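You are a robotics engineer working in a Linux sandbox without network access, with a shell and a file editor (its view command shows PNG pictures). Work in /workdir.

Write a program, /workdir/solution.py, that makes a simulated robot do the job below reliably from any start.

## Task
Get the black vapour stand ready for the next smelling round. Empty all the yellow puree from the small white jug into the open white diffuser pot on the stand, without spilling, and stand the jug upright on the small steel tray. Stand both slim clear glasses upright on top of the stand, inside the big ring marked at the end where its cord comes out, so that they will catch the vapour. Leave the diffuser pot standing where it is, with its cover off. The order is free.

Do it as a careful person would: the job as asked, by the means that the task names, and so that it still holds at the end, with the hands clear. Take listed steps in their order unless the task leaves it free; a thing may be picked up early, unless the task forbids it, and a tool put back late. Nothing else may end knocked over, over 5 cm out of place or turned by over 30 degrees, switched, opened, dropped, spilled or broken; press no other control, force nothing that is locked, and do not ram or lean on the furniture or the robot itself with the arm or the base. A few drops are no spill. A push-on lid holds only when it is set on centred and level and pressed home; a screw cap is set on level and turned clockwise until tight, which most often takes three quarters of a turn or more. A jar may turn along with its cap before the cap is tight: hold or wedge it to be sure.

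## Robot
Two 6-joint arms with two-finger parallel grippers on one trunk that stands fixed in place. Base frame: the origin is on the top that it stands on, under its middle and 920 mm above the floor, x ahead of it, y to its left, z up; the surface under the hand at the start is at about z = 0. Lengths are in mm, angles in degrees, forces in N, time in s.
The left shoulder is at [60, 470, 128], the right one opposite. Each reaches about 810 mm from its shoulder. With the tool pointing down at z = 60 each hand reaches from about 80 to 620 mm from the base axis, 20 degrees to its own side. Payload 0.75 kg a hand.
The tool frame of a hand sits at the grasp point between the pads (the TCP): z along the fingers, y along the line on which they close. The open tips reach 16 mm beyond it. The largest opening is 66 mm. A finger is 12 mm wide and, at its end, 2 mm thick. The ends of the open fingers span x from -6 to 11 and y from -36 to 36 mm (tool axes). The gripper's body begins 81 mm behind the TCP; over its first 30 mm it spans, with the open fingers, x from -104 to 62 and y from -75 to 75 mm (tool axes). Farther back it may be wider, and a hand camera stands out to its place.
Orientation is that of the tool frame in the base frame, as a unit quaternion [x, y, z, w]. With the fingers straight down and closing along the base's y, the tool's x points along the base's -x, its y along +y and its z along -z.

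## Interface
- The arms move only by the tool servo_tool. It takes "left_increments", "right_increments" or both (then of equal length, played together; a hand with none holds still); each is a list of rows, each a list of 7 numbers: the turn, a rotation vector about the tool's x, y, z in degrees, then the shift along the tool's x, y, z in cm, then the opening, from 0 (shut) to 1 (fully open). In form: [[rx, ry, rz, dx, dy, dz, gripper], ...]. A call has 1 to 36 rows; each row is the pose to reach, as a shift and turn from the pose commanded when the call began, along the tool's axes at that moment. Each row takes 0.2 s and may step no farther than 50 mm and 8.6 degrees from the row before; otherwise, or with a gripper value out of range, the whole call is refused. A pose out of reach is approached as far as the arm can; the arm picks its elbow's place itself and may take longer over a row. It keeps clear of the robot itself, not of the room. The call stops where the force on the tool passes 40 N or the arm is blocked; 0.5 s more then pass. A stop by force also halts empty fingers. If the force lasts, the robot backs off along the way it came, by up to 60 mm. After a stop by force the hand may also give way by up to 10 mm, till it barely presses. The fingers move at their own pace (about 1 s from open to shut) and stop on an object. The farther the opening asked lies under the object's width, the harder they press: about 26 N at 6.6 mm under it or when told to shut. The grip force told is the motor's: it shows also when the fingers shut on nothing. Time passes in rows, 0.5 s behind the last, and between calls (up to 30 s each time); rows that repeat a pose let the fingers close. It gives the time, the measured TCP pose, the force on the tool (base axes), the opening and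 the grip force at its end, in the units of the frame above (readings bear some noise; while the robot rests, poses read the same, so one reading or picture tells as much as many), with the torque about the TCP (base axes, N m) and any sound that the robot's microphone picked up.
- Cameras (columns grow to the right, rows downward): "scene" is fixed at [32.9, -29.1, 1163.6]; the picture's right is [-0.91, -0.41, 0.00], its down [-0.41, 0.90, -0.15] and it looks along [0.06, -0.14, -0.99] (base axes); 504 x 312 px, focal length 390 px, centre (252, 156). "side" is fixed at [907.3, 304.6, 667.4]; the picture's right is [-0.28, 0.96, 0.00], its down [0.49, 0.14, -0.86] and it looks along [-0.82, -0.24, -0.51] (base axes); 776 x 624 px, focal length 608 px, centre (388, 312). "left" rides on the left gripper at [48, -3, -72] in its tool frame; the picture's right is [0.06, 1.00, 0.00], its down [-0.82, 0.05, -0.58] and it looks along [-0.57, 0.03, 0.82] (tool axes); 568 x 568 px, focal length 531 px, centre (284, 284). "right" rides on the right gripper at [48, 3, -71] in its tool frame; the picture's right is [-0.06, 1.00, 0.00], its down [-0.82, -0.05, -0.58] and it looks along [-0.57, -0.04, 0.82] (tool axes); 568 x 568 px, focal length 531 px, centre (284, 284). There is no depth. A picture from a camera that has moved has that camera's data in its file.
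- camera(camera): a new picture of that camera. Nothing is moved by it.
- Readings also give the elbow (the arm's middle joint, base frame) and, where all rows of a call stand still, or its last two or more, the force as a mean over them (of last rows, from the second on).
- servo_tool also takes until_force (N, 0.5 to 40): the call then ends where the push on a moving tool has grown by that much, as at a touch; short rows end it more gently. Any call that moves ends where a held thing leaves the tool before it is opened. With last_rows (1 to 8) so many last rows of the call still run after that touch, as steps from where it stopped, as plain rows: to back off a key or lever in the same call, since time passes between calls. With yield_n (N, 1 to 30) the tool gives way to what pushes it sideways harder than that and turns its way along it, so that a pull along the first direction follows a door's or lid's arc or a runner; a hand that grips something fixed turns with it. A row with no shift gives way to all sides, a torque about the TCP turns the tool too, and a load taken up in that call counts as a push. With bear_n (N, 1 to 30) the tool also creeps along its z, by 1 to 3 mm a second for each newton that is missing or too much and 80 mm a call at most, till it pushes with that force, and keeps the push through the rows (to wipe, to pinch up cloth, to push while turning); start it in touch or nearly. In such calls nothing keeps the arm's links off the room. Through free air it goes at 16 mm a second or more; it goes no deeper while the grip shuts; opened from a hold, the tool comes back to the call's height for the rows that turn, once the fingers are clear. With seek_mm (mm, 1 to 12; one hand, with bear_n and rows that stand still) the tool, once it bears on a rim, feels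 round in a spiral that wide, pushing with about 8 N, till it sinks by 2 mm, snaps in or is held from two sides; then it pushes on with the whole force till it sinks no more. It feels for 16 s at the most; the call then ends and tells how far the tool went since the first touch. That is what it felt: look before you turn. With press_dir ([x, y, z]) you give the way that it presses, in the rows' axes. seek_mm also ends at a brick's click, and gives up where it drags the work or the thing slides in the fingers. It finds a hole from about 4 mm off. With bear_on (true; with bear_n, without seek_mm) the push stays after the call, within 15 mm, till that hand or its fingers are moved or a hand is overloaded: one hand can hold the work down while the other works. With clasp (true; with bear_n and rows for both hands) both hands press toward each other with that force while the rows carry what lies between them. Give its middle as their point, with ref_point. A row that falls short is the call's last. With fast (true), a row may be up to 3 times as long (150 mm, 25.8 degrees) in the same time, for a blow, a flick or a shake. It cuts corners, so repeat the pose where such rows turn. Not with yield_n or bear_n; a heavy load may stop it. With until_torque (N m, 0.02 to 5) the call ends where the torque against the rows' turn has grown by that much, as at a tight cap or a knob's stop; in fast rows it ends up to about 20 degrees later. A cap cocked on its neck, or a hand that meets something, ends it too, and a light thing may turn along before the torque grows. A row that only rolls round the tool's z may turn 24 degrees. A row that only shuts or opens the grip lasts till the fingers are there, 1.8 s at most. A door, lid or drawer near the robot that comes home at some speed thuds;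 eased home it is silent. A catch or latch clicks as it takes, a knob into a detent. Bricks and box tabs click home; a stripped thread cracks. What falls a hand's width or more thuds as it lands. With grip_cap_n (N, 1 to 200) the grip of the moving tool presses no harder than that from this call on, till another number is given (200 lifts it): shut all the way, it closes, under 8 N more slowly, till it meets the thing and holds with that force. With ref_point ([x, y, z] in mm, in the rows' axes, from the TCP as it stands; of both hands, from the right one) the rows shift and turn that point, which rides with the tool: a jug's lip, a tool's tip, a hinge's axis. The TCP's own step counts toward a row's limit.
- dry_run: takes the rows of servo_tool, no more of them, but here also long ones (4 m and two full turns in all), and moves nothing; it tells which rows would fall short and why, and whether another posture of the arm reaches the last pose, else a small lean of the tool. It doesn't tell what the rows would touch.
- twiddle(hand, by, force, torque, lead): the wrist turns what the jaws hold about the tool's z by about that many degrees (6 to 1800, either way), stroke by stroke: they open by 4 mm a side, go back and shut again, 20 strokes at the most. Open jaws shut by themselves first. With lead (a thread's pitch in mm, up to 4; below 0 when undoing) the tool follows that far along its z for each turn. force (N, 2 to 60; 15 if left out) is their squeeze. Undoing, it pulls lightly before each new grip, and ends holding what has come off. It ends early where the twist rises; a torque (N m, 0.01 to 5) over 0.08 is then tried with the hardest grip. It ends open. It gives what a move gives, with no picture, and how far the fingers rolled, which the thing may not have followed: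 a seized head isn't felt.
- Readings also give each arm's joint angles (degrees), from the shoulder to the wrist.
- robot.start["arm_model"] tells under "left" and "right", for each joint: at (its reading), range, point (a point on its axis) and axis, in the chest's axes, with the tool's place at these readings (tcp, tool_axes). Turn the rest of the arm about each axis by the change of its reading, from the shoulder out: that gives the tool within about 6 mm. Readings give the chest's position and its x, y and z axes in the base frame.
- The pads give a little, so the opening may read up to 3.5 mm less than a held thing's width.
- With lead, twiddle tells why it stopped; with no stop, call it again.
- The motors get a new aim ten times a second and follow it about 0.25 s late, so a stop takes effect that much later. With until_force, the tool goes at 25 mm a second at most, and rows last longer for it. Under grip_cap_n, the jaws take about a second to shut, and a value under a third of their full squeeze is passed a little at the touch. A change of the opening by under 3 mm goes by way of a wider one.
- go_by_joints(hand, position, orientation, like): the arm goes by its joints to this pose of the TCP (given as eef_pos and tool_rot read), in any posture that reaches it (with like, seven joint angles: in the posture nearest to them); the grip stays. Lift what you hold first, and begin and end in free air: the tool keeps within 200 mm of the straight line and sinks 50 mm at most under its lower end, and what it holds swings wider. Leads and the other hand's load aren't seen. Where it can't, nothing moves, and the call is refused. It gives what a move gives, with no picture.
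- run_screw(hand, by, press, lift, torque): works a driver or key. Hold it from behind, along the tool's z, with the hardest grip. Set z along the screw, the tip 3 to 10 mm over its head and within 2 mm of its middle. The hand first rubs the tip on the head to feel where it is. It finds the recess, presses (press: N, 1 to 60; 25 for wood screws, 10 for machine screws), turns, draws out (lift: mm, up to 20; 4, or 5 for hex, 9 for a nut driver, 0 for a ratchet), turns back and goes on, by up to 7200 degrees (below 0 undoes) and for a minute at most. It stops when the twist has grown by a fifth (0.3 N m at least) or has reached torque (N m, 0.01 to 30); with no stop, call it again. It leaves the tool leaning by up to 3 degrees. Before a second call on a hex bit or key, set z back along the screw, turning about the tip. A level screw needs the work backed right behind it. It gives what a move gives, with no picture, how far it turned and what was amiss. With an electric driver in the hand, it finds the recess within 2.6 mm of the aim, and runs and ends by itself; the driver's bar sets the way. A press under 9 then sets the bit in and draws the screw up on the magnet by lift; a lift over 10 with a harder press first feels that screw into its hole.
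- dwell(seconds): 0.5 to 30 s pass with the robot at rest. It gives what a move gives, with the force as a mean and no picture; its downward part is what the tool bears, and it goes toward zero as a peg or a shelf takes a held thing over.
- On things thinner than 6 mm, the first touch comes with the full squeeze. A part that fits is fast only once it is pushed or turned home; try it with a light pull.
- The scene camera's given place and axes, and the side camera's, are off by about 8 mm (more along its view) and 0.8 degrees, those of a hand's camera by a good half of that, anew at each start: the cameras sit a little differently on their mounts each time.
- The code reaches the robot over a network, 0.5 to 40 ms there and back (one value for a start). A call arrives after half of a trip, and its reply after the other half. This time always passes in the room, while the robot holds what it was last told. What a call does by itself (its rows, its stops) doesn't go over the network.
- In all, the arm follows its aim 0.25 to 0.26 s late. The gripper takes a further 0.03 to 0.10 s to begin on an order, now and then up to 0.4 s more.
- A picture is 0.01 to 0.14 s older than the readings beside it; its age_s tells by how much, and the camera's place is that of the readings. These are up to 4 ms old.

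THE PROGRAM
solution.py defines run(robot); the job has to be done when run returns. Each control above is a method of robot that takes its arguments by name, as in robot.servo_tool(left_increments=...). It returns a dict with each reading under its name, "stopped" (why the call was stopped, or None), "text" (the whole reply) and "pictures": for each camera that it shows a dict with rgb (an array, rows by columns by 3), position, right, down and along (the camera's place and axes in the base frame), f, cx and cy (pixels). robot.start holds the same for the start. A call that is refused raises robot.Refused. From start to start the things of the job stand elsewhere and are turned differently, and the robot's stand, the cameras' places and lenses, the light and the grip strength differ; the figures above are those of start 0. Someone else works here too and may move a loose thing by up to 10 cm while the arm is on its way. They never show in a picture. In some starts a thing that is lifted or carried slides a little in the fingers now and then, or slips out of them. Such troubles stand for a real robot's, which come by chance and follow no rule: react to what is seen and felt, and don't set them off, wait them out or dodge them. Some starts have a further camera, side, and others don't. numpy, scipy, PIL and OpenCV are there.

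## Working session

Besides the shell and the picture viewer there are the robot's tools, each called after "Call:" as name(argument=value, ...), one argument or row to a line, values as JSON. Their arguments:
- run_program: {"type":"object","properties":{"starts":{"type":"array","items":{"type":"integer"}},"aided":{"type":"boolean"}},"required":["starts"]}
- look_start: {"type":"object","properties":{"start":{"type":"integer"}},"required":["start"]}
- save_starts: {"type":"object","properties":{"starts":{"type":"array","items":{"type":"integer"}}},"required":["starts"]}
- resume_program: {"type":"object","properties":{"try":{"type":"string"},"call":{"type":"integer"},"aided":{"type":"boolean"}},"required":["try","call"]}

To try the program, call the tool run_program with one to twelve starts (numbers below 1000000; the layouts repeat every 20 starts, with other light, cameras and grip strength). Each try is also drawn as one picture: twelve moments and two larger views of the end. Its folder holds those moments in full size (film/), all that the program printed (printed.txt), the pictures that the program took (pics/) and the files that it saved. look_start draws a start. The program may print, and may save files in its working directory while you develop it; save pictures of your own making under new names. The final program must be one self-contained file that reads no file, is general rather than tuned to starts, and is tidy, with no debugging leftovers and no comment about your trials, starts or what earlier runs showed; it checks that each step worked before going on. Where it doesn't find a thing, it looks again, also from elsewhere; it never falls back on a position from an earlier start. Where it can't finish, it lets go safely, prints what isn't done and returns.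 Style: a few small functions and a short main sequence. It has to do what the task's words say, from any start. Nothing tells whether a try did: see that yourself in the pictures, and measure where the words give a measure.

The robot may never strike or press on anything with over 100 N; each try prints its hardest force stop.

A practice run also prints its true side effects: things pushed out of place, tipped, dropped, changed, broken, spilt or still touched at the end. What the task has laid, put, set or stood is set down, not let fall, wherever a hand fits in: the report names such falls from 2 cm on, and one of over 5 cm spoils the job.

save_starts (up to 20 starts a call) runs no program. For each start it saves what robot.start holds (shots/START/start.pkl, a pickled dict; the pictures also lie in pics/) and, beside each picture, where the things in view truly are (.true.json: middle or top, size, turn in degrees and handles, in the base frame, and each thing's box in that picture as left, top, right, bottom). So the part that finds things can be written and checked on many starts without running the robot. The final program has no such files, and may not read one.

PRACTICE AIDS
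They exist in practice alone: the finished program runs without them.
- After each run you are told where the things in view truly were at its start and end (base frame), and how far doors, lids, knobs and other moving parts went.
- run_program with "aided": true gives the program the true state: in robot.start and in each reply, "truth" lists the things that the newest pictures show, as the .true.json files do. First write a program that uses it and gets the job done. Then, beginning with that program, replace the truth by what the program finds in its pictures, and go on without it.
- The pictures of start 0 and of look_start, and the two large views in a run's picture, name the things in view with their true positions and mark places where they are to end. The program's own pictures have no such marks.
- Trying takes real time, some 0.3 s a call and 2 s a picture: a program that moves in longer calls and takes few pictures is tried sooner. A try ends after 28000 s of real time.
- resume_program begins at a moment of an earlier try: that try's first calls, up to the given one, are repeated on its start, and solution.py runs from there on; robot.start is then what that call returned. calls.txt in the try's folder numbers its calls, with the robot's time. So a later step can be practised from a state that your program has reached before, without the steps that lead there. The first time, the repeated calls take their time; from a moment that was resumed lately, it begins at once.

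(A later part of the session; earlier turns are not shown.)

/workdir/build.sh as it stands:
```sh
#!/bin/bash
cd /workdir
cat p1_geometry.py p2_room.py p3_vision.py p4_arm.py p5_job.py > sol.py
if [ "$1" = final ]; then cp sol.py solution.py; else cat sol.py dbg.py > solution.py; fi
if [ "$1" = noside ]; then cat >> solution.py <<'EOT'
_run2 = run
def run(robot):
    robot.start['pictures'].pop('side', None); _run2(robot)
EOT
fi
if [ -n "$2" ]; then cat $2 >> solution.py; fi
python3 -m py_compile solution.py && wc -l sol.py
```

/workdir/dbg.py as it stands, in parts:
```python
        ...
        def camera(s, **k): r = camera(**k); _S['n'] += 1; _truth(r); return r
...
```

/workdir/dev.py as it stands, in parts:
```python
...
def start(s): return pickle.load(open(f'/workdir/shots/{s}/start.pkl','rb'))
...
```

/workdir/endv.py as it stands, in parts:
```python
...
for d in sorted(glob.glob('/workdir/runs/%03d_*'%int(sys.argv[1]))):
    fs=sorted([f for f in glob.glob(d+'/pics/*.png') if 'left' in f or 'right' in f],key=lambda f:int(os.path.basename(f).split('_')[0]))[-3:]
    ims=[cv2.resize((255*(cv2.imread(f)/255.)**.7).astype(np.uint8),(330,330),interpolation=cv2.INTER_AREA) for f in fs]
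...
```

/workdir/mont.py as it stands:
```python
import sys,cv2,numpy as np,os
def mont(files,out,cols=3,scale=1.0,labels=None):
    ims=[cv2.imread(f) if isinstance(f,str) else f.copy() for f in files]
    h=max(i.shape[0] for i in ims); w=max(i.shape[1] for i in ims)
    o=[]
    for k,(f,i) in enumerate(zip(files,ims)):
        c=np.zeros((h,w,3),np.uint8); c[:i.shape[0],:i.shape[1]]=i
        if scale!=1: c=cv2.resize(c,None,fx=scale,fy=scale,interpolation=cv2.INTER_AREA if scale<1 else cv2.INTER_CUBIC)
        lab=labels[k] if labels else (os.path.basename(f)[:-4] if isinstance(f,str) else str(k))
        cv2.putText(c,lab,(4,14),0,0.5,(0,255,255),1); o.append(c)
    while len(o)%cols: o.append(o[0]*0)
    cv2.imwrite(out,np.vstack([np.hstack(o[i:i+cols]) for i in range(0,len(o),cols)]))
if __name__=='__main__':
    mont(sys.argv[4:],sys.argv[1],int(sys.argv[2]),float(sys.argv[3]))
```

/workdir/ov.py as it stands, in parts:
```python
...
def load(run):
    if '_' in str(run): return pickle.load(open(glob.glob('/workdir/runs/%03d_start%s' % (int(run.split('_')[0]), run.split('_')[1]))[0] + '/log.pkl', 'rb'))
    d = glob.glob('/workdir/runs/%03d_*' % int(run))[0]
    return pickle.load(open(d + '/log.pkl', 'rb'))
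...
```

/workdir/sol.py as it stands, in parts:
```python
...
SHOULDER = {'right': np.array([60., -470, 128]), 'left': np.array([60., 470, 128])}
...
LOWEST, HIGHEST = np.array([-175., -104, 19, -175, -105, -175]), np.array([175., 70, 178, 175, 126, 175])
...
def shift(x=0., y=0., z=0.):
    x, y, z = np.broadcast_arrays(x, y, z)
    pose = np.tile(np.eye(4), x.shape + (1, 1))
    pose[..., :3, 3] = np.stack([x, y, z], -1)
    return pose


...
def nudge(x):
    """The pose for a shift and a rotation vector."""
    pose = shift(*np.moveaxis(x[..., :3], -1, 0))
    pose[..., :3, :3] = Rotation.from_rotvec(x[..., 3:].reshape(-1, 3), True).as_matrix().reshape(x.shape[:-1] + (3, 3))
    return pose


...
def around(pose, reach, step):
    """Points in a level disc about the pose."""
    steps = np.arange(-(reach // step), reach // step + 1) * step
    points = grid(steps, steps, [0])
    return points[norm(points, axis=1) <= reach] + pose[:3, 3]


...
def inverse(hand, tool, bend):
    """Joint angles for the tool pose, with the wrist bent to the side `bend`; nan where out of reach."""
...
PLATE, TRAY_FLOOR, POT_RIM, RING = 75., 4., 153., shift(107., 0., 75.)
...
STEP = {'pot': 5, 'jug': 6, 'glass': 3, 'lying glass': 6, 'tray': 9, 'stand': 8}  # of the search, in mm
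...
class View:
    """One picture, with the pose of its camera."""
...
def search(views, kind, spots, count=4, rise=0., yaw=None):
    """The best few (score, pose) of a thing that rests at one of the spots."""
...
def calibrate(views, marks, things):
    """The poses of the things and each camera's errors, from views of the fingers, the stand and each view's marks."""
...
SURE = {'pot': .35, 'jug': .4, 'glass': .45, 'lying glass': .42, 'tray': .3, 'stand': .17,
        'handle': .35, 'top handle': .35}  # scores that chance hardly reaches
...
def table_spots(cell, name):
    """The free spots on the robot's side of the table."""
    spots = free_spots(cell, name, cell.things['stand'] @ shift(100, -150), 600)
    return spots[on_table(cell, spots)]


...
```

View /workdir/v/a.png

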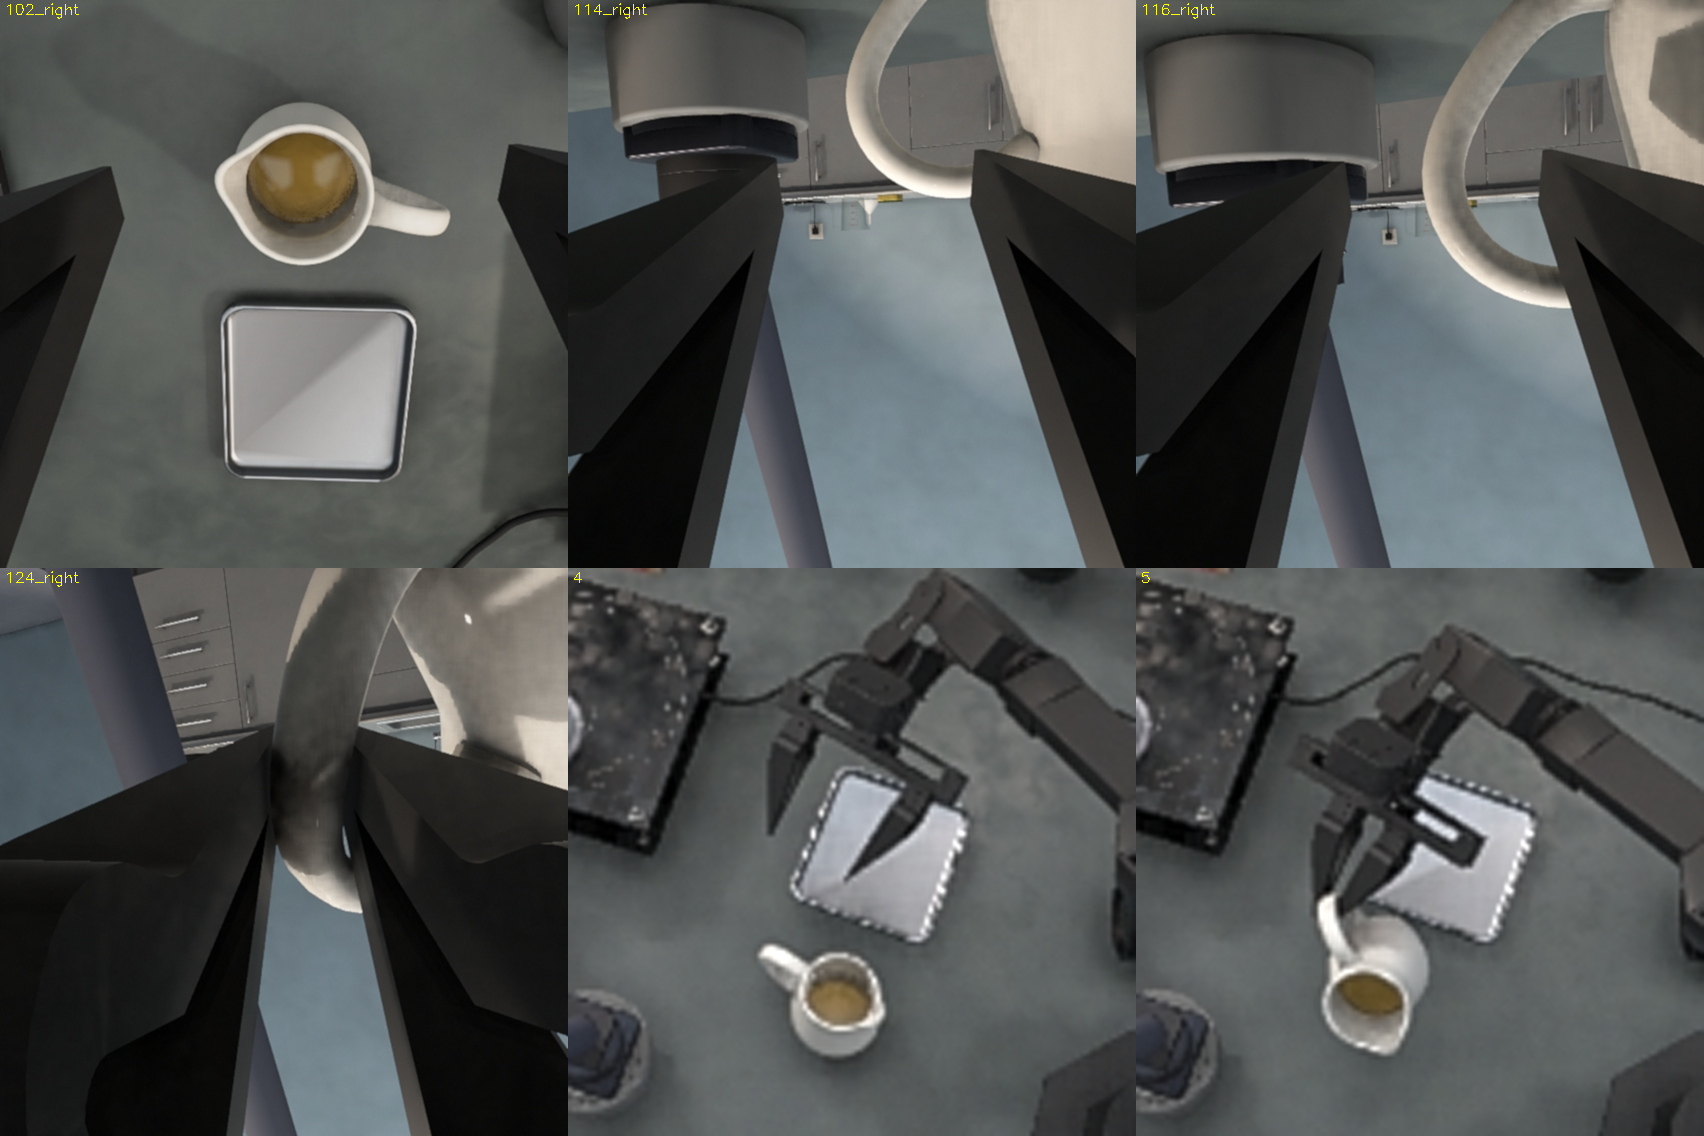

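```bash
cd /workdir && python3 - <<'E'
import cv2,numpy as np
from mont import mont
R='runs/029_start%d/pics/%s_right.png'
mont([R%x for x in [(212,'114'),(212,'116'),(212,'124'),(212,'131'),(213,'118'),(213,'120'),(213,'128'),(213,'137'),(214,'126'),(214,'128'),(214,'136'),(214,'141'),(215,'101'),(215,'104'),(215,'112'),(215,'117')]],'v/a.png',4,.6)
E
cat runs/029_start212/pics/124_right.json; cat inhand.py | head -40; cat mkres.py; cat lg.sh
```

```text
{"position": [193.2, -143.4, 204.6], "right": [-0.3337, -0.9364, 0.108], "down": [0.1816, 0.0486, 0.9821], "along": [-0.925, 0.3474, 0.1539], "f": 531.0, "cx": 284.0, "cy": 284.0, "age_s": 0.037}from ov import *
import re
np.set_printoptions(precision=1, suppress=True, linewidth=200)
def cases(runs):
    for run in runs:
        r,s=run.split('_'); txt=open('runs/%03d_start%s/printed.txt'%(int(r),s)).read().split('\n'); L=load(run); truth=None; grip0=None
        for l in txt:
            m=re.search(r'TRUTH milk jug \((.*?)\) (\S+) (\S+)',l)
            if m: truth=np.array([*map(float,m[1].split(',')),float(m[2]),float(m[3])])
            if '> lift' in l: grip0=None
            m=re.search(r'refine \[scene@(\d+)',l)
            if m and L['views'][int(m[1])]['held']:
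                n=int(m[1]); ns=[n]+([n+1] if 'side@' in l else [])
                name,grip,tool=L['views'][n]['held'][0]
                if name!='jug': continue
                if grip0 is None: grip0=grip
                yield run,n,mkview(L['views'][n-1]),[mkview(L['views'][k]) for k in ns],tool,grip0,truth
def report(P,truth):
    mid=apply(P,np.array([(-16.5,0,50)]))[0]
    return 'mid err %s yaw err %4.0f tilt %4.1f/%2.0f'%(mid-truth[:3],(heading(P)-truth[3])%360-180,np.degrees(np.arccos(P[2,2])),truth[4])
if __name__=='__main__':
  BODY=upright(10,20,30,45,60,75,85),(36.5,38,38,36.3,33.5,30,28.5)
  LOOKS['held']=[stroke('rim',3,1,circle(JUG_RIM,100)),stroke('bright',11,.3,HANDLE[:4],2)]+outline('edge',2,.4,*BODY,2); FAINT['held']=.12
  ims=[]
  for run,n,hand,fixed,tool,grip,truth in cases(['10_22','10_24','10_25','10_6','10_8']):
    P0=tool@inv(grip); pivot=shift(*grip[:3,3])
    print(run,n,'nominal',report(P0,truth), 'side', np.sign(grip[1,2]))
    for v in fixed:
        s,P=refine([v],'held',P0,(3,3,0,30,6,15),pivot)
        print('    ',v.camera,'%.2f'%s,difference(P0@pivot,P@pivot),report(P,truth))
        if v.camera=='scene':
            c=v.pixels(apply(P,np.array([(-16.5,0,60)])))[0]; im=cv2.resize(bright(v.rgb),None,fx=6,fy=6,interpolation=cv2.INTER_CUBIC); draw(im,v,'held',P,s=6)
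            ims.append(cv2.getRectSubPix(im,(400,400),(float(c[0]*6),float(c[1]*6))))
  cv2.imwrite('v/ov.png',sheet(ims,5,330))
"""mkres.py RUN_START VIEWNO 'python code using cell, arm' -> solution.py that resumes with the logged state"""
import sys, pickle, numpy as np
run, start = sys.argv[1].split('_')
log = pickle.load(open(f'runs/{int(run):03d}_start{start}/log.pkl', 'rb'))
v = log['views'][int(sys.argv[2])]
def r(a): return 'np.array(%s)' % np.round(a, 6).tolist()
code = open('sol.py').read() + open('dbg.py').read()
code += '''
def run(robot):
    pics = robot.start.get('pictures') or {}
    for c in %r: pics.setdefault(c, None)
    robot.start['pictures'] = pics
    cell = Cell(robot)
    cell.errors = {%s}
    cell.things = {%s}
    cell.margin, cell.overview = 25, [cell.view(c) for c in cell.fixed]
    arm = None
    for held, grip, pose in [%s]:
        arm = min(cell.arms, key=lambda a: apart(a.pose(), pose))
        arm.held, arm.grip, arm.opening = held, grip, 0.
        arm.errand = held, pose
    try:
%s
    except Exception: print(_tb.format_exc()[-900:])
    _say('END', _f(cell.things)); print('=' * 2600)
    _pickle.dump(dict(views=_S['views'], errors=cell.errors, things=cell.things), open('log.pkl', 'wb'))
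''' % ([c for c in log['errors'] if c in ('scene', 'side')], ', '.join('%r: %s' % (k, r(e)) for k, e in log['errors'].items()),
       ', '.join('%r: %s' % (k, r(e)) for k, e in v['things'].items()),
       ', '.join('(%r, %s, %s)' % (h, r(g), r(p)) for h, g, p in v['held']),
       '\n'.join('        ' + l for l in sys.argv[3].split('\n')))
open('solution.py', 'w').write(code)
#!/bin/bash
# lg.sh RUN START [from-pattern] [to-pattern]
f=/workdir/runs/$(printf %03d $1)_start$2/printed.txt
sed -E 's/ +/ /g' $f | awk -v a="${3:-.}" -v b="${4:-NEVERMATCH}" '$0~a{p=1} p&&$0~b{exit} p' | grep -v -E "${X:-slide|settle|travel|> seek|> sight|> glance|jaws}|^\.$|====" | cut -c1-${W:-150} | head -${N:-120}
```

View /workdir/v/a.png

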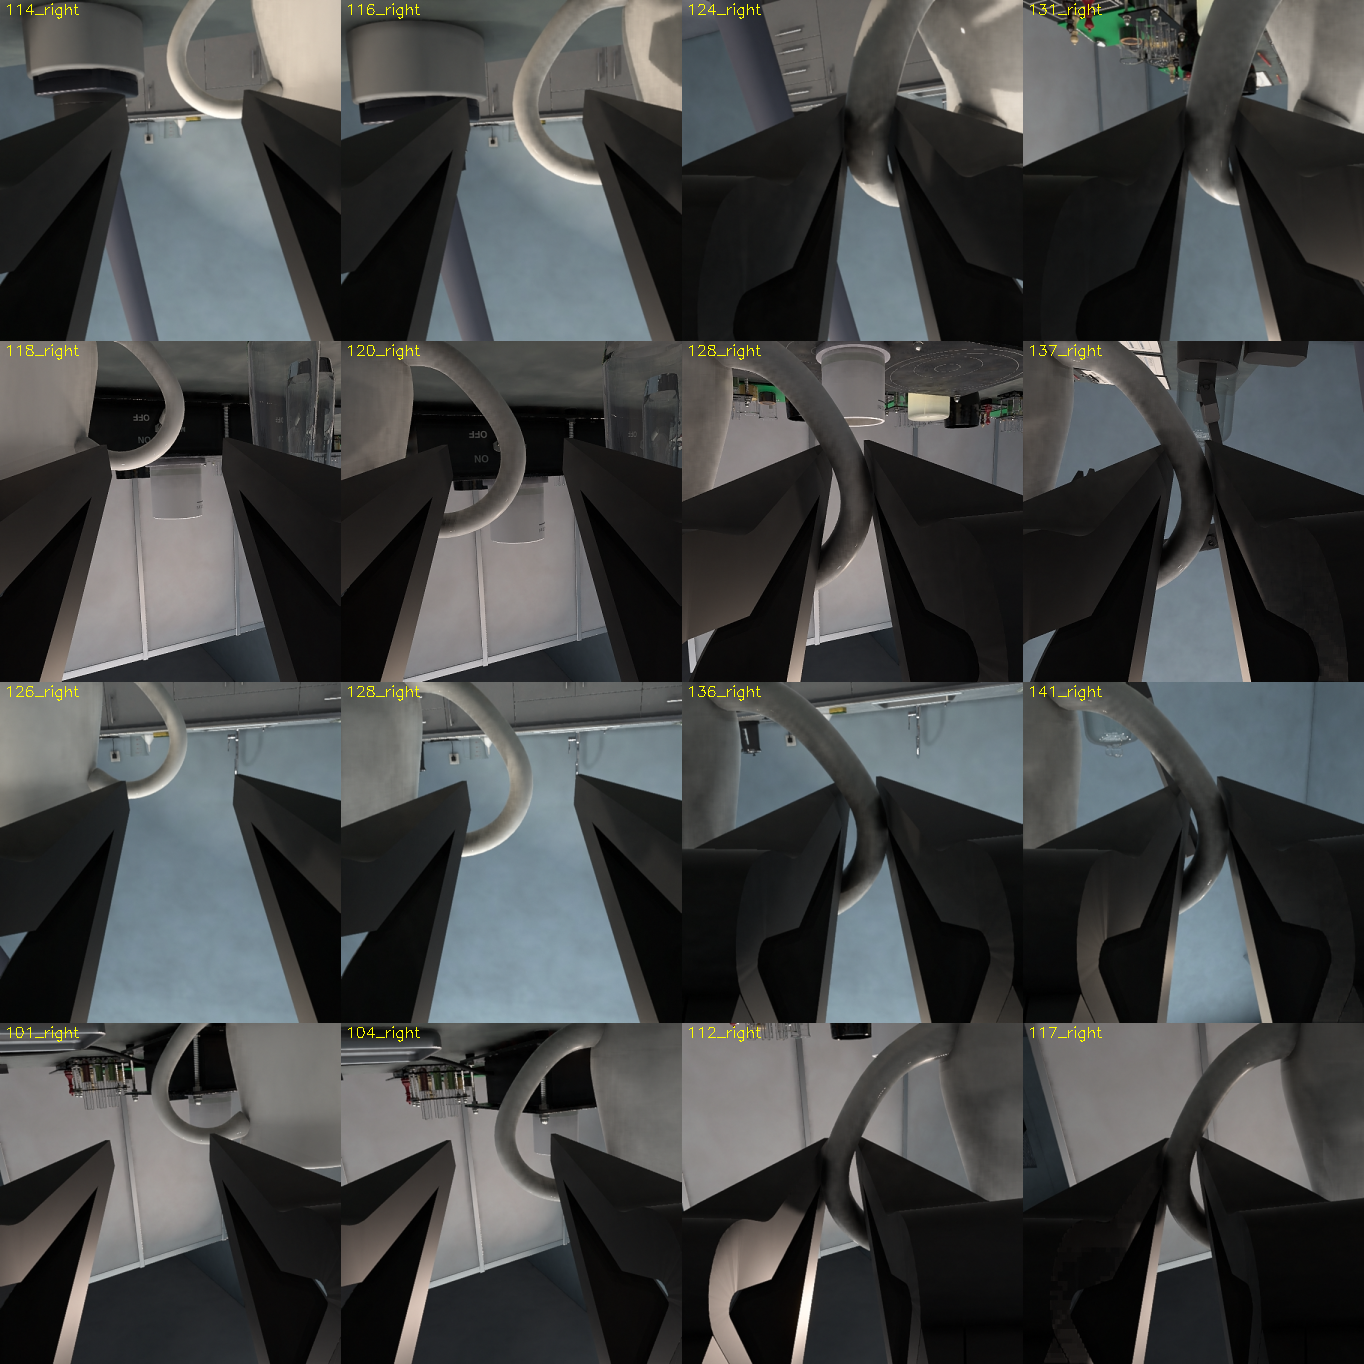

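```bash
cd /workdir && cp solution.py old/solution_v13_final.py && cat > solution.py <<'E'
import numpy as np
from scipy.spatial.transform import Rotation
def run(robot):
    r = robot.start
    print({k: np.round(v, 2).tolist() for k, v in r.items() if k.startswith('right_')})
    print(r.get('text', '')[-300:])
    for c in ('scene', 'right'):
        q = robot.camera(camera=c)
        for t in q.get('truth') or []:
            if t['name'] == 'milk jug': print(c, t)
E
```

```text
(no output)
```

Call:
resume_program(
  try="029_start212",
  call=100,
  aided=true,
)

```text
start 212: the program ran to its end; ended at 142 s after 2 calls; force stops 0; side effects: milk jug is still touched; picture: runs/030_start212/film.png
truly, at the start (base frame, mm): milk jug middle [99.0, -167.0, 50.0], turned 73.0 degrees; mist diffuser middle [244.0, 140.0, 114.0], turned -37.0 degrees; catch tray top [253.0, -181.0, 4.0], turned 176.0 degrees; aroma glass middle [67.0, 86.0, 49.0], turned -72.0 degrees; second vapour ring top [296.0, 123.0, 75.0], turned -90.0 degrees; aroma glass middle [137.0, 297.0, 49.0], turned 103.0 degrees; black photo camera middle [275.0, -468.0, 56.0], turned -165.0 degrees; diffuser cover middle [480.0, 430.0, 52.0], turned -90.0 degrees; black vapour stand middle [296.0, 230.0, 43.0], turned -90.0 degrees; water test tube middle [591.0, 459.0, 54.0], turned -92.0 degrees; pear juice test tube middle [592.0, 487.0, 54.0], turned -92.0 degrees; water test tube middle [590.0, 432.0, 54.0], turned -92.0 degrees; water test tube middle [606.0, -451.0, 54.0], turned -91.0 degrees; pencil middle [280.0, 725.0, 4.0], turned -2.0 degrees; water test tube middle [607.0, -424.0, 54.0], turned -91.0 degrees; black vapour stand cord middle [456.0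, -386.0, -48.0]
truly, at the end (base frame, mm): milk jug middle [99.0, -166.0, 50.0], turned 74.0 degrees; mist diffuser middle [244.0, 140.0, 114.0], turned -37.0 degrees; catch tray top [253.0, -181.0, 4.0], turned 176.0 degrees; aroma glass middle [67.0, 86.0, 49.0], turned -72.0 degrees; second vapour ring top [296.0, 123.0, 75.0], turned -90.0 degrees; aroma glass middle [137.0, 297.0, 49.0], turned 103.0 degrees; grinder catch tray middle [253.0, -181.0, 7.0], turned 176.0 degrees; diffuser cover middle [480.0, 430.0, 52.0], turned -90.0 degrees; black vapour stand middle [296.0, 230.0, 43.0], turned -90.0 degrees; water test tube middle [591.0, 459.0, 54.0], turned -92.0 degrees; water test tube middle [590.0, 432.0, 54.0], turned -92.0 degrees; pear juice test tube middle [592.0, 487.0, 54.0], turned -92.0 degrees; black photo camera middle [275.0, -468.0, 56.0], turned -165.0 degrees; pencil middle [280.0, 725.0, 4.0], turned -2.0 degrees; lime syrup test tube middle [614.0, 458.0, 54.0], turned -92.0 degrees; lime syrup test tube middle [613.0, 431.0, 54.0], turned -92.0 degrees
{'right_eef_pos': [115.0, -109.9, 67.6], 'right_tool_rot': [0.84, -0.14, -0.52, -0.09], 'right_wrist_force': [2.3, 1.8, 5.3], 'right_wrist_torque': [-0.12, 0.22, 0.27], 'right_grip_width': 33.1, 'right_grasp_force': 0.0, 'right_joint angles': [53.4, 23.4, 0.0, 114.3, 59.5, 81.2, -140.2], 'right_elbow': [162.5, -329.7, 381.5]}
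_width: 33.1
right_grasp_force: 0.0
right_joint angles: [53.4, 23.4, 0.0, 114.3, 59.5, 81.2, -140.2]
right_elbow: [162.5, -329.7, 381.5]
right joints allow a turn about the tool's z of: [310.0, -30.0]
chest position: [-0.0, -0.2, 128.0]
chest axes: [[1.0, 0.0, 0.0], [0.0, 1.0, 0.0], [0.0, 0.0, 1.0]]
scene {'name': 'milk jug', 'centre': [99.0, -166.0, 50.0], 'size': [115.0, 75.0, 100.0], 'yaw': 74.0, 'tilt': 0, 'foot_top_z': [0.0, 100.0], 'handles': [[114.0, -115.0, 64.0]]}
right {'name': 'milk jug', 'centre': [99.0, -166.0, 50.0], 'size': [115.0, 75.0, 100.0], 'yaw': 74.0, 'tilt': 0, 'foot_top_z': [0.0, 100.0], 'handles': [[114.0, -115.0, 64.0]]}
```

Call:
resume_program(
  try="029_start212",
  call=101,
  aided=true,
)

```text
start 212: the program ran to its end; ended at 144 s after 2 calls; force stops 0; side effects: milk jug is still touched; picture: runs/031_start212/film.png
truly, at the start (base frame, mm): milk jug middle [99.0, -167.0, 50.0], turned 73.0 degrees; mist diffuser middle [244.0, 140.0, 114.0], turned -37.0 degrees; catch tray top [253.0, -181.0, 4.0], turned 176.0 degrees; aroma glass middle [67.0, 86.0, 49.0], turned -72.0 degrees; second vapour ring top [296.0, 123.0, 75.0], turned -90.0 degrees; aroma glass middle [137.0, 297.0, 49.0], turned 103.0 degrees; black photo camera middle [275.0, -468.0, 56.0], turned -165.0 degrees; diffuser cover middle [480.0, 430.0, 52.0], turned -90.0 degrees; black vapour stand middle [296.0, 230.0, 43.0], turned -90.0 degrees; water test tube middle [591.0, 459.0, 54.0], turned -92.0 degrees; pear juice test tube middle [592.0, 487.0, 54.0], turned -92.0 degrees; water test tube middle [590.0, 432.0, 54.0], turned -92.0 degrees; water test tube middle [606.0, -451.0, 54.0], turned -91.0 degrees; pencil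 middle [280.0, 725.0, 4.0], turned -2.0 degrees; water test tube middle [607.0, -424.0, 54.0], turned -91.0 degrees; black vapour stand cord middle [456.0, -386.0, -48.0]
truly, at the end (base frame, mm): milk jug middle [100.0, -163.0, 50.0], turned 74.0 degrees; mist diffuser middle [244.0, 140.0, 114.0], turned -37.0 degrees; catch tray top [253.0, -181.0, 4.0], turned 176.0 degrees; aroma glass middle [67.0, 86.0, 49.0], turned -72.0 degrees; second vapour ring top [296.0, 123.0, 75.0], turned -90.0 degrees; aroma glass middle [137.0, 297.0, 49.0], turned 103.0 degrees; grinder catch tray middle [253.0, -181.0, 7.0], turned 176.0 degrees; diffuser cover middle [480.0, 430.0, 52.0], turned -90.0 degrees; black vapour stand middle [296.0, 230.0, 43.0], turned -90.0 degrees; water test tube middle [591.0, 459.0, 54.0], turned -92.0 degrees; water test tube middle [590.0, 432.0, 54.0], turned -92.0 degrees; pear juice test tube middle [592.0, 487.0, 54.0], turned -92.0 degrees; black photo camera middle [275.0, -468.0, 56.0], turned -165.0 degrees; pencil middle [280.0, 725.0, 4.0], turned -2.0 degrees; lime syrup test tube middle [614.0, 458.0, 54.0], turned -92.0 degrees; lime syrup test tube middle [613.0, 431.0, 54.0], turned -92.0 degrees
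{'right_eef_pos': [113.7, -109.8, 67.3], 'right_tool_rot': [0.84, -0.15, -0.52, -0.08], 'right_wrist_force': [2.5, 3.1, 7.2], 'right_mean force': [3.4, 2.43, 6.5], 'right_wrist_torque': [-0.6, -0.21, 0.11], 'right_grip_width': 11.6, 'right_grasp_force': 33.1, 'right_joint angles': [53.6, 23.4, 0.0, 114.5, 59.7, 81.1, -138.8], 'right_elbow': [160.7, -331.3, 380.0]}
width: 11.6
right_grasp_force: 33.1
right_joint angles: [53.6, 23.4, 0.0, 114.5, 59.7, 81.1, -138.8]
right_elbow: [160.7, -331.3, 380.0]
right joints allow a turn about the tool's z of: [310.0, -30.0]
chest position: [-0.0, -0.2, 128.0]
chest axes: [[1.0, 0.0, 0.0], [0.0, 1.0, 0.0], [0.0, 0.0, 1.0]]
scene {'name': 'milk jug', 'centre': [100.0, -163.0, 50.0], 'size': [115.0, 75.0, 100.0], 'yaw': 74.0, 'tilt': 0, 'foot_top_z': [0.0, 100.0], 'handles': [[114.0, -112.0, 64.0]]}
right {'name': 'milk jug', 'centre': [100.0, -163.0, 50.0], 'size': [115.0, 75.0, 100.0], 'yaw': 74.0, 'tilt': 0, 'foot_top_z': [0.0, 100.0], 'handles': [[114.0, -112.0, 64.0]]}
```

Call:
resume_program(
  try="029_start212",
  call=102,
  aided=true,
)

```text
start 212: the program ran to its end; ended at 145 s after 2 calls; force stops 0; side effects: milk jug is still touched; picture: runs/032_start212/film.png
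truly, at the start (base frame, mm): milk jug middle [99.0, -167.0, 50.0], turned 73.0 degrees; mist diffuser middle [244.0, 140.0, 114.0], turned -37.0 degrees; catch tray top [253.0, -181.0, 4.0], turned 176.0 degrees; aroma glass middle [67.0, 86.0, 49.0], turned -72.0 degrees; second vapour ring top [296.0, 123.0, 75.0], turned -90.0 degrees; aroma glass middle [137.0, 297.0, 49.0], turned 103.0 degrees; black photo camera middle [275.0, -468.0, 56.0], turned -165.0 degrees; diffuser cover middle [480.0, 430.0, 52.0], turned -90.0 degrees; black vapour stand middle [296.0, 230.0, 43.0], turned -90.0 degrees; water test tube middle [591.0, 459.0, 54.0], turned -92.0 degrees; pear juice test tube middle [592.0, 487.0, 54.0], turned -92.0 degrees; water test tube middle [590.0, 432.0, 54.0], turned -92.0 degrees; water test tube middle [606.0, -451.0, 54.0], turned -91.0 degrees; pencil middle [280.0, 725.0, 4.0], turned -2.0 degrees; water test tube middle [607.0, -424.0, 54.0], turned -91.0 degrees; black vapour stand cord middle [456.0, -386.0, -48.0]
truly, at the end (base frame, mm): milk jug middle [96.0, -168.0, 60.0], turned 71.0 degrees; mist diffuser middle [244.0, 140.0, 114.0], turned -37.0 degrees; catch tray top [253.0, -181.0, 4.0], turned 176.0 degrees; aroma glass middle [67.0, 86.0, 49.0], turned -72.0 degrees; second vapour ring top [296.0, 123.0, 75.0], turned -90.0 degrees; aroma glass middle [137.0, 297.0, 49.0], turned 103.0 degrees; grinder catch tray middle [253.0, -181.0, 7.0], turned 176.0 degrees; diffuser cover middle [480.0, 430.0, 52.0], turned -90.0 degrees; black vapour stand middle [296.0, 230.0, 43.0], turned -90.0 degrees; water test tube middle [591.0, 459.0, 54.0], turned -92.0 degrees; water test tube middle [590.0, 432.0, 54.0],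 turned -92.0 degrees; pear juice test tube middle [592.0, 487.0, 54.0], turned -92.0 degrees; black photo camera middle [275.0, -468.0, 56.0], turned -165.0 degrees; pencil middle [280.0, 725.0, 4.0], turned -2.0 degrees; lime syrup test tube middle [614.0, 458.0, 54.0], turned -92.0 degrees; lime syrup test tube middle [613.0, 431.0, 54.0], turned -92.0 degrees
{'right_eef_pos': [111.6, -114.9, 80.7], 'right_tool_rot': [0.83, -0.15, -0.53, -0.07], 'right_wrist_force': [-1.9, -0.3, -12.5], 'right_wrist_torque': [0.24, -0.31, -0.31], 'right_grip_width': 9.7, 'right_grasp_force': 32.9, 'right_joint angles': [53.5, 21.9, 0.0, 114.3, 58.8, 83.6, -135.9], 'right_elbow': [157.5, -335.7, 385.5]}
_width: 9.7
right_grasp_force: 32.9
right_joint angles: [53.5, 21.9, 0.0, 114.3, 58.8, 83.6, -135.9]
right_elbow: [157.5, -335.7, 385.5]
right joints allow a turn about the tool's z of: [310.0, -40.0]
chest position: [-0.0, -0.2, 128.0]
chest axes: [[1.0, 0.0, 0.0], [0.0, 1.0, 0.0], [0.0, 0.0, 1.0]]
scene {'name': 'milk jug', 'centre': [96.0, -168.0, 60.0], 'size': [115.0, 75.0, 100.0], 'yaw': 71.0, 'tilt': 6, 'foot_top_z': [4.0, 116.0], 'handles': [[112.0, -118.0, 77.0]]}
right {'name': 'milk jug', 'centre': [96.0, -168.0, 60.0], 'size': [115.0, 75.0, 100.0], 'yaw': 71.0, 'tilt': 6, 'foot_top_z': [4.0, 116.0], 'handles': [[112.0, -118.0, 77.0]]}
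```

Call:
resume_program(
  try="029_start212",
  call=103,
  aided=true,
)

```text
start 212: the program ran to its end; ended at 148 s after 2 calls; force stops 0; side effects: milk jug is still touched; picture: runs/033_start212/film.png
truly, at the start (base frame, mm): milk jug middle [99.0, -167.0, 50.0], turned 73.0 degrees; mist diffuser middle [244.0, 140.0, 114.0], turned -37.0 degrees; catch tray top [253.0, -181.0, 4.0], turned 176.0 degrees; aroma glass middle [67.0, 86.0, 49.0], turned -72.0 degrees; second vapour ring top [296.0, 123.0, 75.0], turned -90.0 degrees; aroma glass middle [137.0, 297.0, 49.0], turned 103.0 degrees; black photo camera middle [275.0, -468.0, 56.0], turned -165.0 degrees; diffuser cover middle [480.0, 430.0, 52.0], turned -90.0 degrees; black vapour stand middle [296.0, 230.0, 43.0], turned -90.0 degrees; water test tube middle [591.0, 459.0, 54.0], turned -92.0 degrees; pear juice test tube middle [592.0, 487.0, 54.0], turned -92.0 degrees; water test tube middle [590.0, 432.0, 54.0], turned -92.0 degrees; water test tube middle [606.0, -451.0, 54.0], turned -91.0 degrees; pencil middle [280.0, 725.0, 4.0], turned -2.0 degrees; water test tube middle [607.0, -424.0, 54.0], turned -91.0 degrees; black vapour stand cord middle [456.0, -386.0, -48.0]
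truly, at the end (base frame, mm): milk jug middle [100.0, -164.0, 193.0], turned 71.0 degrees; mist diffuser middle [244.0, 140.0, 114.0], turned -37.0 degrees; catch tray top [253.0, -181.0, 4.0], turned 176.0 degrees; aroma glass middle [67.0, 86.0, 49.0], turned -72.0 degrees; second vapour ring top [296.0, 123.0, 75.0], turned -90.0 degrees; aroma glass middle [137.0, 297.0, 49.0], turned 103.0 degrees; grinder catch tray middle [253.0, -181.0, 7.0], turned 176.0 degrees; diffuser cover middle [480.0, 430.0, 52.0], turned -90.0 degrees; black vapour stand middle [296.0, 230.0, 43.0], turned -90.0 degrees; water test tube middle [591.0, 459.0, 54.0], turned -92.0 degrees; water test tube middle [590.0, 432.0, 54.0], turned -92.0 degrees; pear juice test tube middle [592.0, 487.0, 54.0], turned -92.0 degrees; pencil middle [280.0, 725.0, 4.0], turned -2.0 degrees; lime syrup test tube middle [614.0, 458.0, 54.0], turned -92.0 degrees; lime syrup test tube middle [613.0, 431.0, 54.0], turned -92.0 degrees; cherry juice test tube middle [615.0, 486.0, 54.0], turned -92.0 degrees
{'right_eef_pos': [114.3, -113.5, 214.4], 'right_tool_rot': [0.83, -0.15, -0.53, -0.06], 'right_wrist_force': [-1.1, 1.4, -11.4], 'right_wrist_torque': [0.18, -0.35, -0.22], 'right_grip_width': 9.6, 'right_grasp_force': 32.9, 'right_joint angles': [53.4, 8.5, 0.0, 104.0, 58.3, 96.8, -115.7], 'right_elbow': [119.5, -386.7, 417.5]}
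p_width: 9.6
right_grasp_force: 32.9
right_joint angles: [53.4, 8.5, 0.0, 104.0, 58.3, 96.8, -115.7]
right_elbow: [119.5, -386.7, 417.5]
right joints allow a turn about the tool's z of: [290.0, -60.0]
chest position: [-0.0, -0.2, 128.0]
chest axes: [[1.0, 0.0, 0.0], [0.0, 1.0, 0.0], [0.0, 0.0, 1.0]]
scene {'name': 'milk jug', 'centre': [100.0, -164.0, 193.0], 'size': [115.0, 75.0, 100.0], 'yaw': 71.0, 'tilt': 6, 'foot_top_z': [137.0, 249.0], 'handles': [[116.0, -113.0, 209.0]]}
right {'name': 'milk jug', 'centre': [100.0, -164.0, 193.0], 'size': [115.0, 75.0, 100.0], 'yaw': 71.0, 'tilt': 6, 'foot_top_z': [137.0, 249.0], 'handles': [[116.0, -113.0, 209.0]]}
```

```bash
cd /workdir && ./build.sh final && md5sum solution.py && cat dev.py | head -30; ls shots | tr '\n' ' '; cat runs/029_start212/pics/000_right.json; echo; cat runs/033_start212/pics/*right.json; ls runs/033_start212/pics; nproc
```

```text
1289 sol.py
cfa3e24b9105a3891da410ac72db7d99  solution.py
import pickle, json, glob, numpy as np, cv2
from scipy.spatial.transform import Rotation as Rot
from mont import mont
def start(s): return pickle.load(open(f'/workdir/shots/{s}/start.pkl','rb'))
def truth(s):
    out={}
    for ss in (s,s%20,s%20+20):
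      for f in sorted(glob.glob(f'/workdir/shots/{ss}/pics/*.true.json')):
        for t in json.load(open(f))['things']:
            l=out.setdefault(t['name'],[])
            c=t.get('centre',t.get('top'))
            if not any(u.get('centre',u.get('top'))==c for u in l): l.append(t)
    return out
def proj(p,X):
    R=np.array([p['right'],p['down'],p['along']]); c=(np.asarray(X,float)-p['position'])@R.T
    return np.stack([p['cx']+p['f']*c[...,0]/c[...,2],p['cy']+p['f']*c[...,1]/c[...,2]],-1)
def rect(p,c,half,res,z):
    xs=np.arange(-half[0],half[0],res); ys=np.arange(-half[1],half[1],res)
    X,Y=np.meshgrid(-xs,-ys,indexing='ij')
    uv=proj(p,np.stack([X+c[0],Y+c[1],X*0+z],-1)).astype(np.float32)-0.5
    return cv2.remap(p['rgb'],uv[...,0],uv[...,1],cv2.INTER_CUBIC)
def circle(c,r,n=72):
    a=np.linspace(0,2*np.pi,n,endpoint=False); return np.asarray(c,float)+r*np.stack([np.cos(a),np.sin(a),0*a],-1)
def draw(im,p,X,col=(0,255,0),r=1):
    X=np.asarray(X,float).reshape(-1,3); X=X[(X-p['position'])@p['along']>10]
    for u in proj(p,X):
        if np.abs(u).max()<5000: cv2.circle(im,(int(u[0]),int(u[1])),r,col,-1) if r else cv2.line(im,(int(u[0]),int(u[1])),(int(u[0]),int(u[1])),col)
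def bgr(p): return p['rgb'][...,::-1].copy()
0 1 10 11 12 13 14 15 16 17 18 19 2 20 21 22 23 24 25 26 27 28 29 3 30 31 32 33 34 35 36 37 38 39 4 5 6 7 8 9 {"position": [252.2, -466.9, 398.4], "right": [0.0639, 0.9979, 0.0002], "down": [0.8197, -0.0526, 0.5704], "along": [0.5692, -0.0362, -0.8213], "f": 531.0, "cx": 284.0, "cy": 284.0, "age_s": 0.02}
{"position": [193.4, -143.1, 203.3], "right": [-0.3324, -0.9371, 0.1064], "down": [0.1832, 0.0465, 0.9819], "along": [-0.9252, 0.3459, 0.1562], "f": 531.0, "cx": 284.0, "cy": 284.0, "age_s": 0.02}125_scene.json
125_scene.png
126_right.json
126_right.png
2
```

Call:
save_starts(
  starts=[200,201,202,203,204,205,206,207,208,209,210,211,212,213,214,215],
)

```text
shots/200: start.pkl, pics/000_scene.true.json, pics/000_right.true.json, pics/000_left.true.json, pics/000_side.true.json
shots/201: start.pkl, pics/000_scene.true.json, pics/000_right.true.json, pics/000_left.true.json, pics/000_side.true.json
shots/202: start.pkl, pics/000_scene.true.json, pics/000_right.true.json, pics/000_left.true.json, pics/000_side.true.json
shots/203: start.pkl, pics/000_scene.true.json, pics/000_right.true.json, pics/000_left.true.json, pics/000_side.true.json
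shots/204: start.pkl, pics/000_scene.true.json, pics/000_right.true.json, pics/000_left.true.json, pics/000_side.true.json
shots/205: start.pkl, pics/000_scene.true.json, pics/000_right.true.json, pics/000_left.true.json, pics/000_side.true.json
shots/206: start.pkl, pics/000_scene.true.json, pics/000_right.true.json, pics/000_left.true.json, pics/000_side.true.json
shots/207: start.pkl, pics/000_scene.true.json, pics/000_right.true.json, pics/000_left.true.json, pics/000_side.true.json
shots/208: start.pkl, pics/000_scene.true.json, pics/000_right.true.json, pics/000_left.true.json, pics/000_side.true.json
shots/209: start.pkl, pics/000_scene.true.json, pics/000_right.true.json, pics/000_left.true.json, pics/000_side.true.json
shots/210: start.pkl, pics/000_scene.true.json, pics/000_right.true.json, pics/000_left.true.json, pics/000_side.true.json
shots/211: start.pkl, pics/000_scene.true.json, pics/000_right.true.json, pics/000_left.true.json, pics/000_side.true.json
shots/212: start.pkl, pics/000_scene.true.json, pics/000_right.true.json, pics/000_left.true.json, pics/000_side.true.json
shots/213: start.pkl, pics/000_scene.true.json, pics/000_right.true.json, pics/000_left.true.json, pics/000_side.true.json
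shots/214: start.pkl, pics/000_scene.true.json, pics/000_right.true.json, pics/000_left.true.json, pics/000_side.true.json
shots/215: start.pkl, pics/000_scene.true.json, pics/000_right.true.json, pics/000_left.true.json, pics/000_side.true.json
```

```bash
cd /workdir && cat > rebuild.py <<'E'
"""Rebuild calibration and the held-jug picture sets of final-build runs from their saved pictures."""
import sys, json, glob, os, pickle
from sol import *
from dev import start
def pic(f):
    p = json.load(open(f[:-4] + '.json')); p['rgb'] = cv2.imread(f)[..., ::-1].copy(); return p
def campose(p):
    T = np.vstack([np.transpose([p[k] for k in ('right', 'down', 'along', 'position')]), (0, 0, 0, 1)])
    T[:3, :3] = Rotation.from_matrix(T[:3, :3]).as_matrix(); return T
def rebuild(d):
    n = int(d.split('start')[-1]); s = start(n)
    mount = {h: inv(nudge(np.r_[s[h + '_eef_pos'], Rotation.from_quat(s[h + '_tool_rot']).as_rotvec(True)])) @ campose(s['pictures'][h]) for h in SHOULDER}
    fs = sorted(glob.glob(d + '/pics/*.png'), key=lambda f: int(os.path.basename(f).split('_')[0]))
    fs = [(int(os.path.basename(f).split('_')[0]), os.path.basename(f)[:-4].split('_')[1], f) for f in fs if not os.path.basename(f).startswith('000')]
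    def motors(cam, p):
        qs = [inverse(cam, campose(p) @ inv(mount[cam]), b) for b in (1, -1)]
        ok = [q for q in qs if ((q > LOWEST - 3) & (q < HIGHEST + 3)).all()]
        return ok or qs
    def view(cam, f, k=0):
        p = pic(f); return View(p, cam, motors(cam, p)[k] if cam in SHOULDER else None)
    first = next(k for k, x in enumerate(fs) if x[1] in SHOULDER)
    fixed = [c for c in ('scene', 'side') if c in s['pictures']]
    views = [view(c, f) for _, c, f in fs[first - len(fixed):first + 12]]
    class C: pass
    cell = C(); cell.things = {'robot': np.eye(4)}
    for _, pot in search(views[:1], 'pot', around(shift(z=PLATE), 700, STEP['pot']), 4, 0)[:2]:
        score, stand = search(views[:1], 'stand', around(pot @ shift(z=-PLATE), 215, STEP['stand']))[0]
        if score > SURE['stand']: break
    cell.things.update(pot=shift(*pot[:2, 3], PLATE), stand=shift(z=-stand[2, 3]) @ stand)
    cell.without = lambda *names: {k: v for k, v in cell.things.items() if k not in names}
    rough = dict(pot=cell.things['pot'], stand=cell.things['stand'], jug=search(views[:len(fixed)], 'jug', table_spots(cell, 'jug'))[0][1])
    marks = [('pot', 'jug')] * len(fixed) + [[m] for m in ('pot',) * 4 + ('jug',) * 2] * 2
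    poses, errors = calibrate(views, marks, rough)
    sets = []
    for k in range(first + 12, len(fs) - len(fixed)):
        grp = fs[k:k + len(fixed) + 1]
        if [g[1] for g in grp[:-1]] == fixed and grp[-1][1] in SHOULDER and grp[-1][0] - grp[0][0] == len(fixed):
            cam = grp[-1][1]; p = pic(grp[-1][2])
            sets.append(dict(files=[(g[1], g[2]) for g in grp], motors=motors(cam, p), hand=cam))
    pickle.dump(dict(errors=errors, poses=poses, sets=sets, mount=mount), open(d + '/rebuilt.pkl', 'wb'))
    print(d, len(sets), [len(x['motors']) for x in sets], poses['pot'][:2, 3].round(), flush=True)
if __name__ == '__main__':
    for d in sys.argv[1:]:
        try: rebuild(d)
        except Exception as e: print(d, 'FAILED', repr(e))
E
(OMP_NUM_THREADS=1 python3 rebuild.py runs/029_* runs/028_* > v/r1.txt &  OMP_NUM_THREADS=1 python3 rebuild.py runs/026_* runs/027_* > v/r2.txt; wait); cat v/r1.txt v/r2.txt
```

```text
runs/029_start212 5 [2, 2, 2, 2, 2] [244. 140.]
runs/029_start213 FAILED Trouble('the pictures of the pot and the jug do not agree')
runs/029_start214 5 [2, 2, 2, 2, 2] [289.  -7.]
runs/029_start215 5 [2, 2, 2, 2, 2] [350.  41.]
runs/028_start208 5 [2, 2, 2, 2, 2] [264. 170.]
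runs/028_start209 5 [2, 2, 2, 2, 2] [286.  60.]
runs/028_start210 5 [2, 2, 2, 2, 2] [303.  20.]
runs/028_start211 6 [2, 2, 2, 2, 2, 2] [291.  97.]
runs/026_start200 5 [2, 2, 2, 2, 2] [251. -88.]
runs/026_start201 5 [2, 2, 2, 2, 2] [258. -12.]
runs/026_start202 5 [1, 2, 2, 2, 2] [306.  78.]
runs/026_start203 5 [2, 2, 2, 2, 2] [253.  26.]
runs/027_start204 5 [2, 2, 2, 2, 2] [358.  11.]
runs/027_start205 5 [2, 2, 2, 2, 2] [304. 150.]
runs/027_start206 5 [2, 2, 2, 2, 2] [296. -40.]
runs/027_start207 5 [2, 2, 2, 2, 2] [-153.  128.]
```

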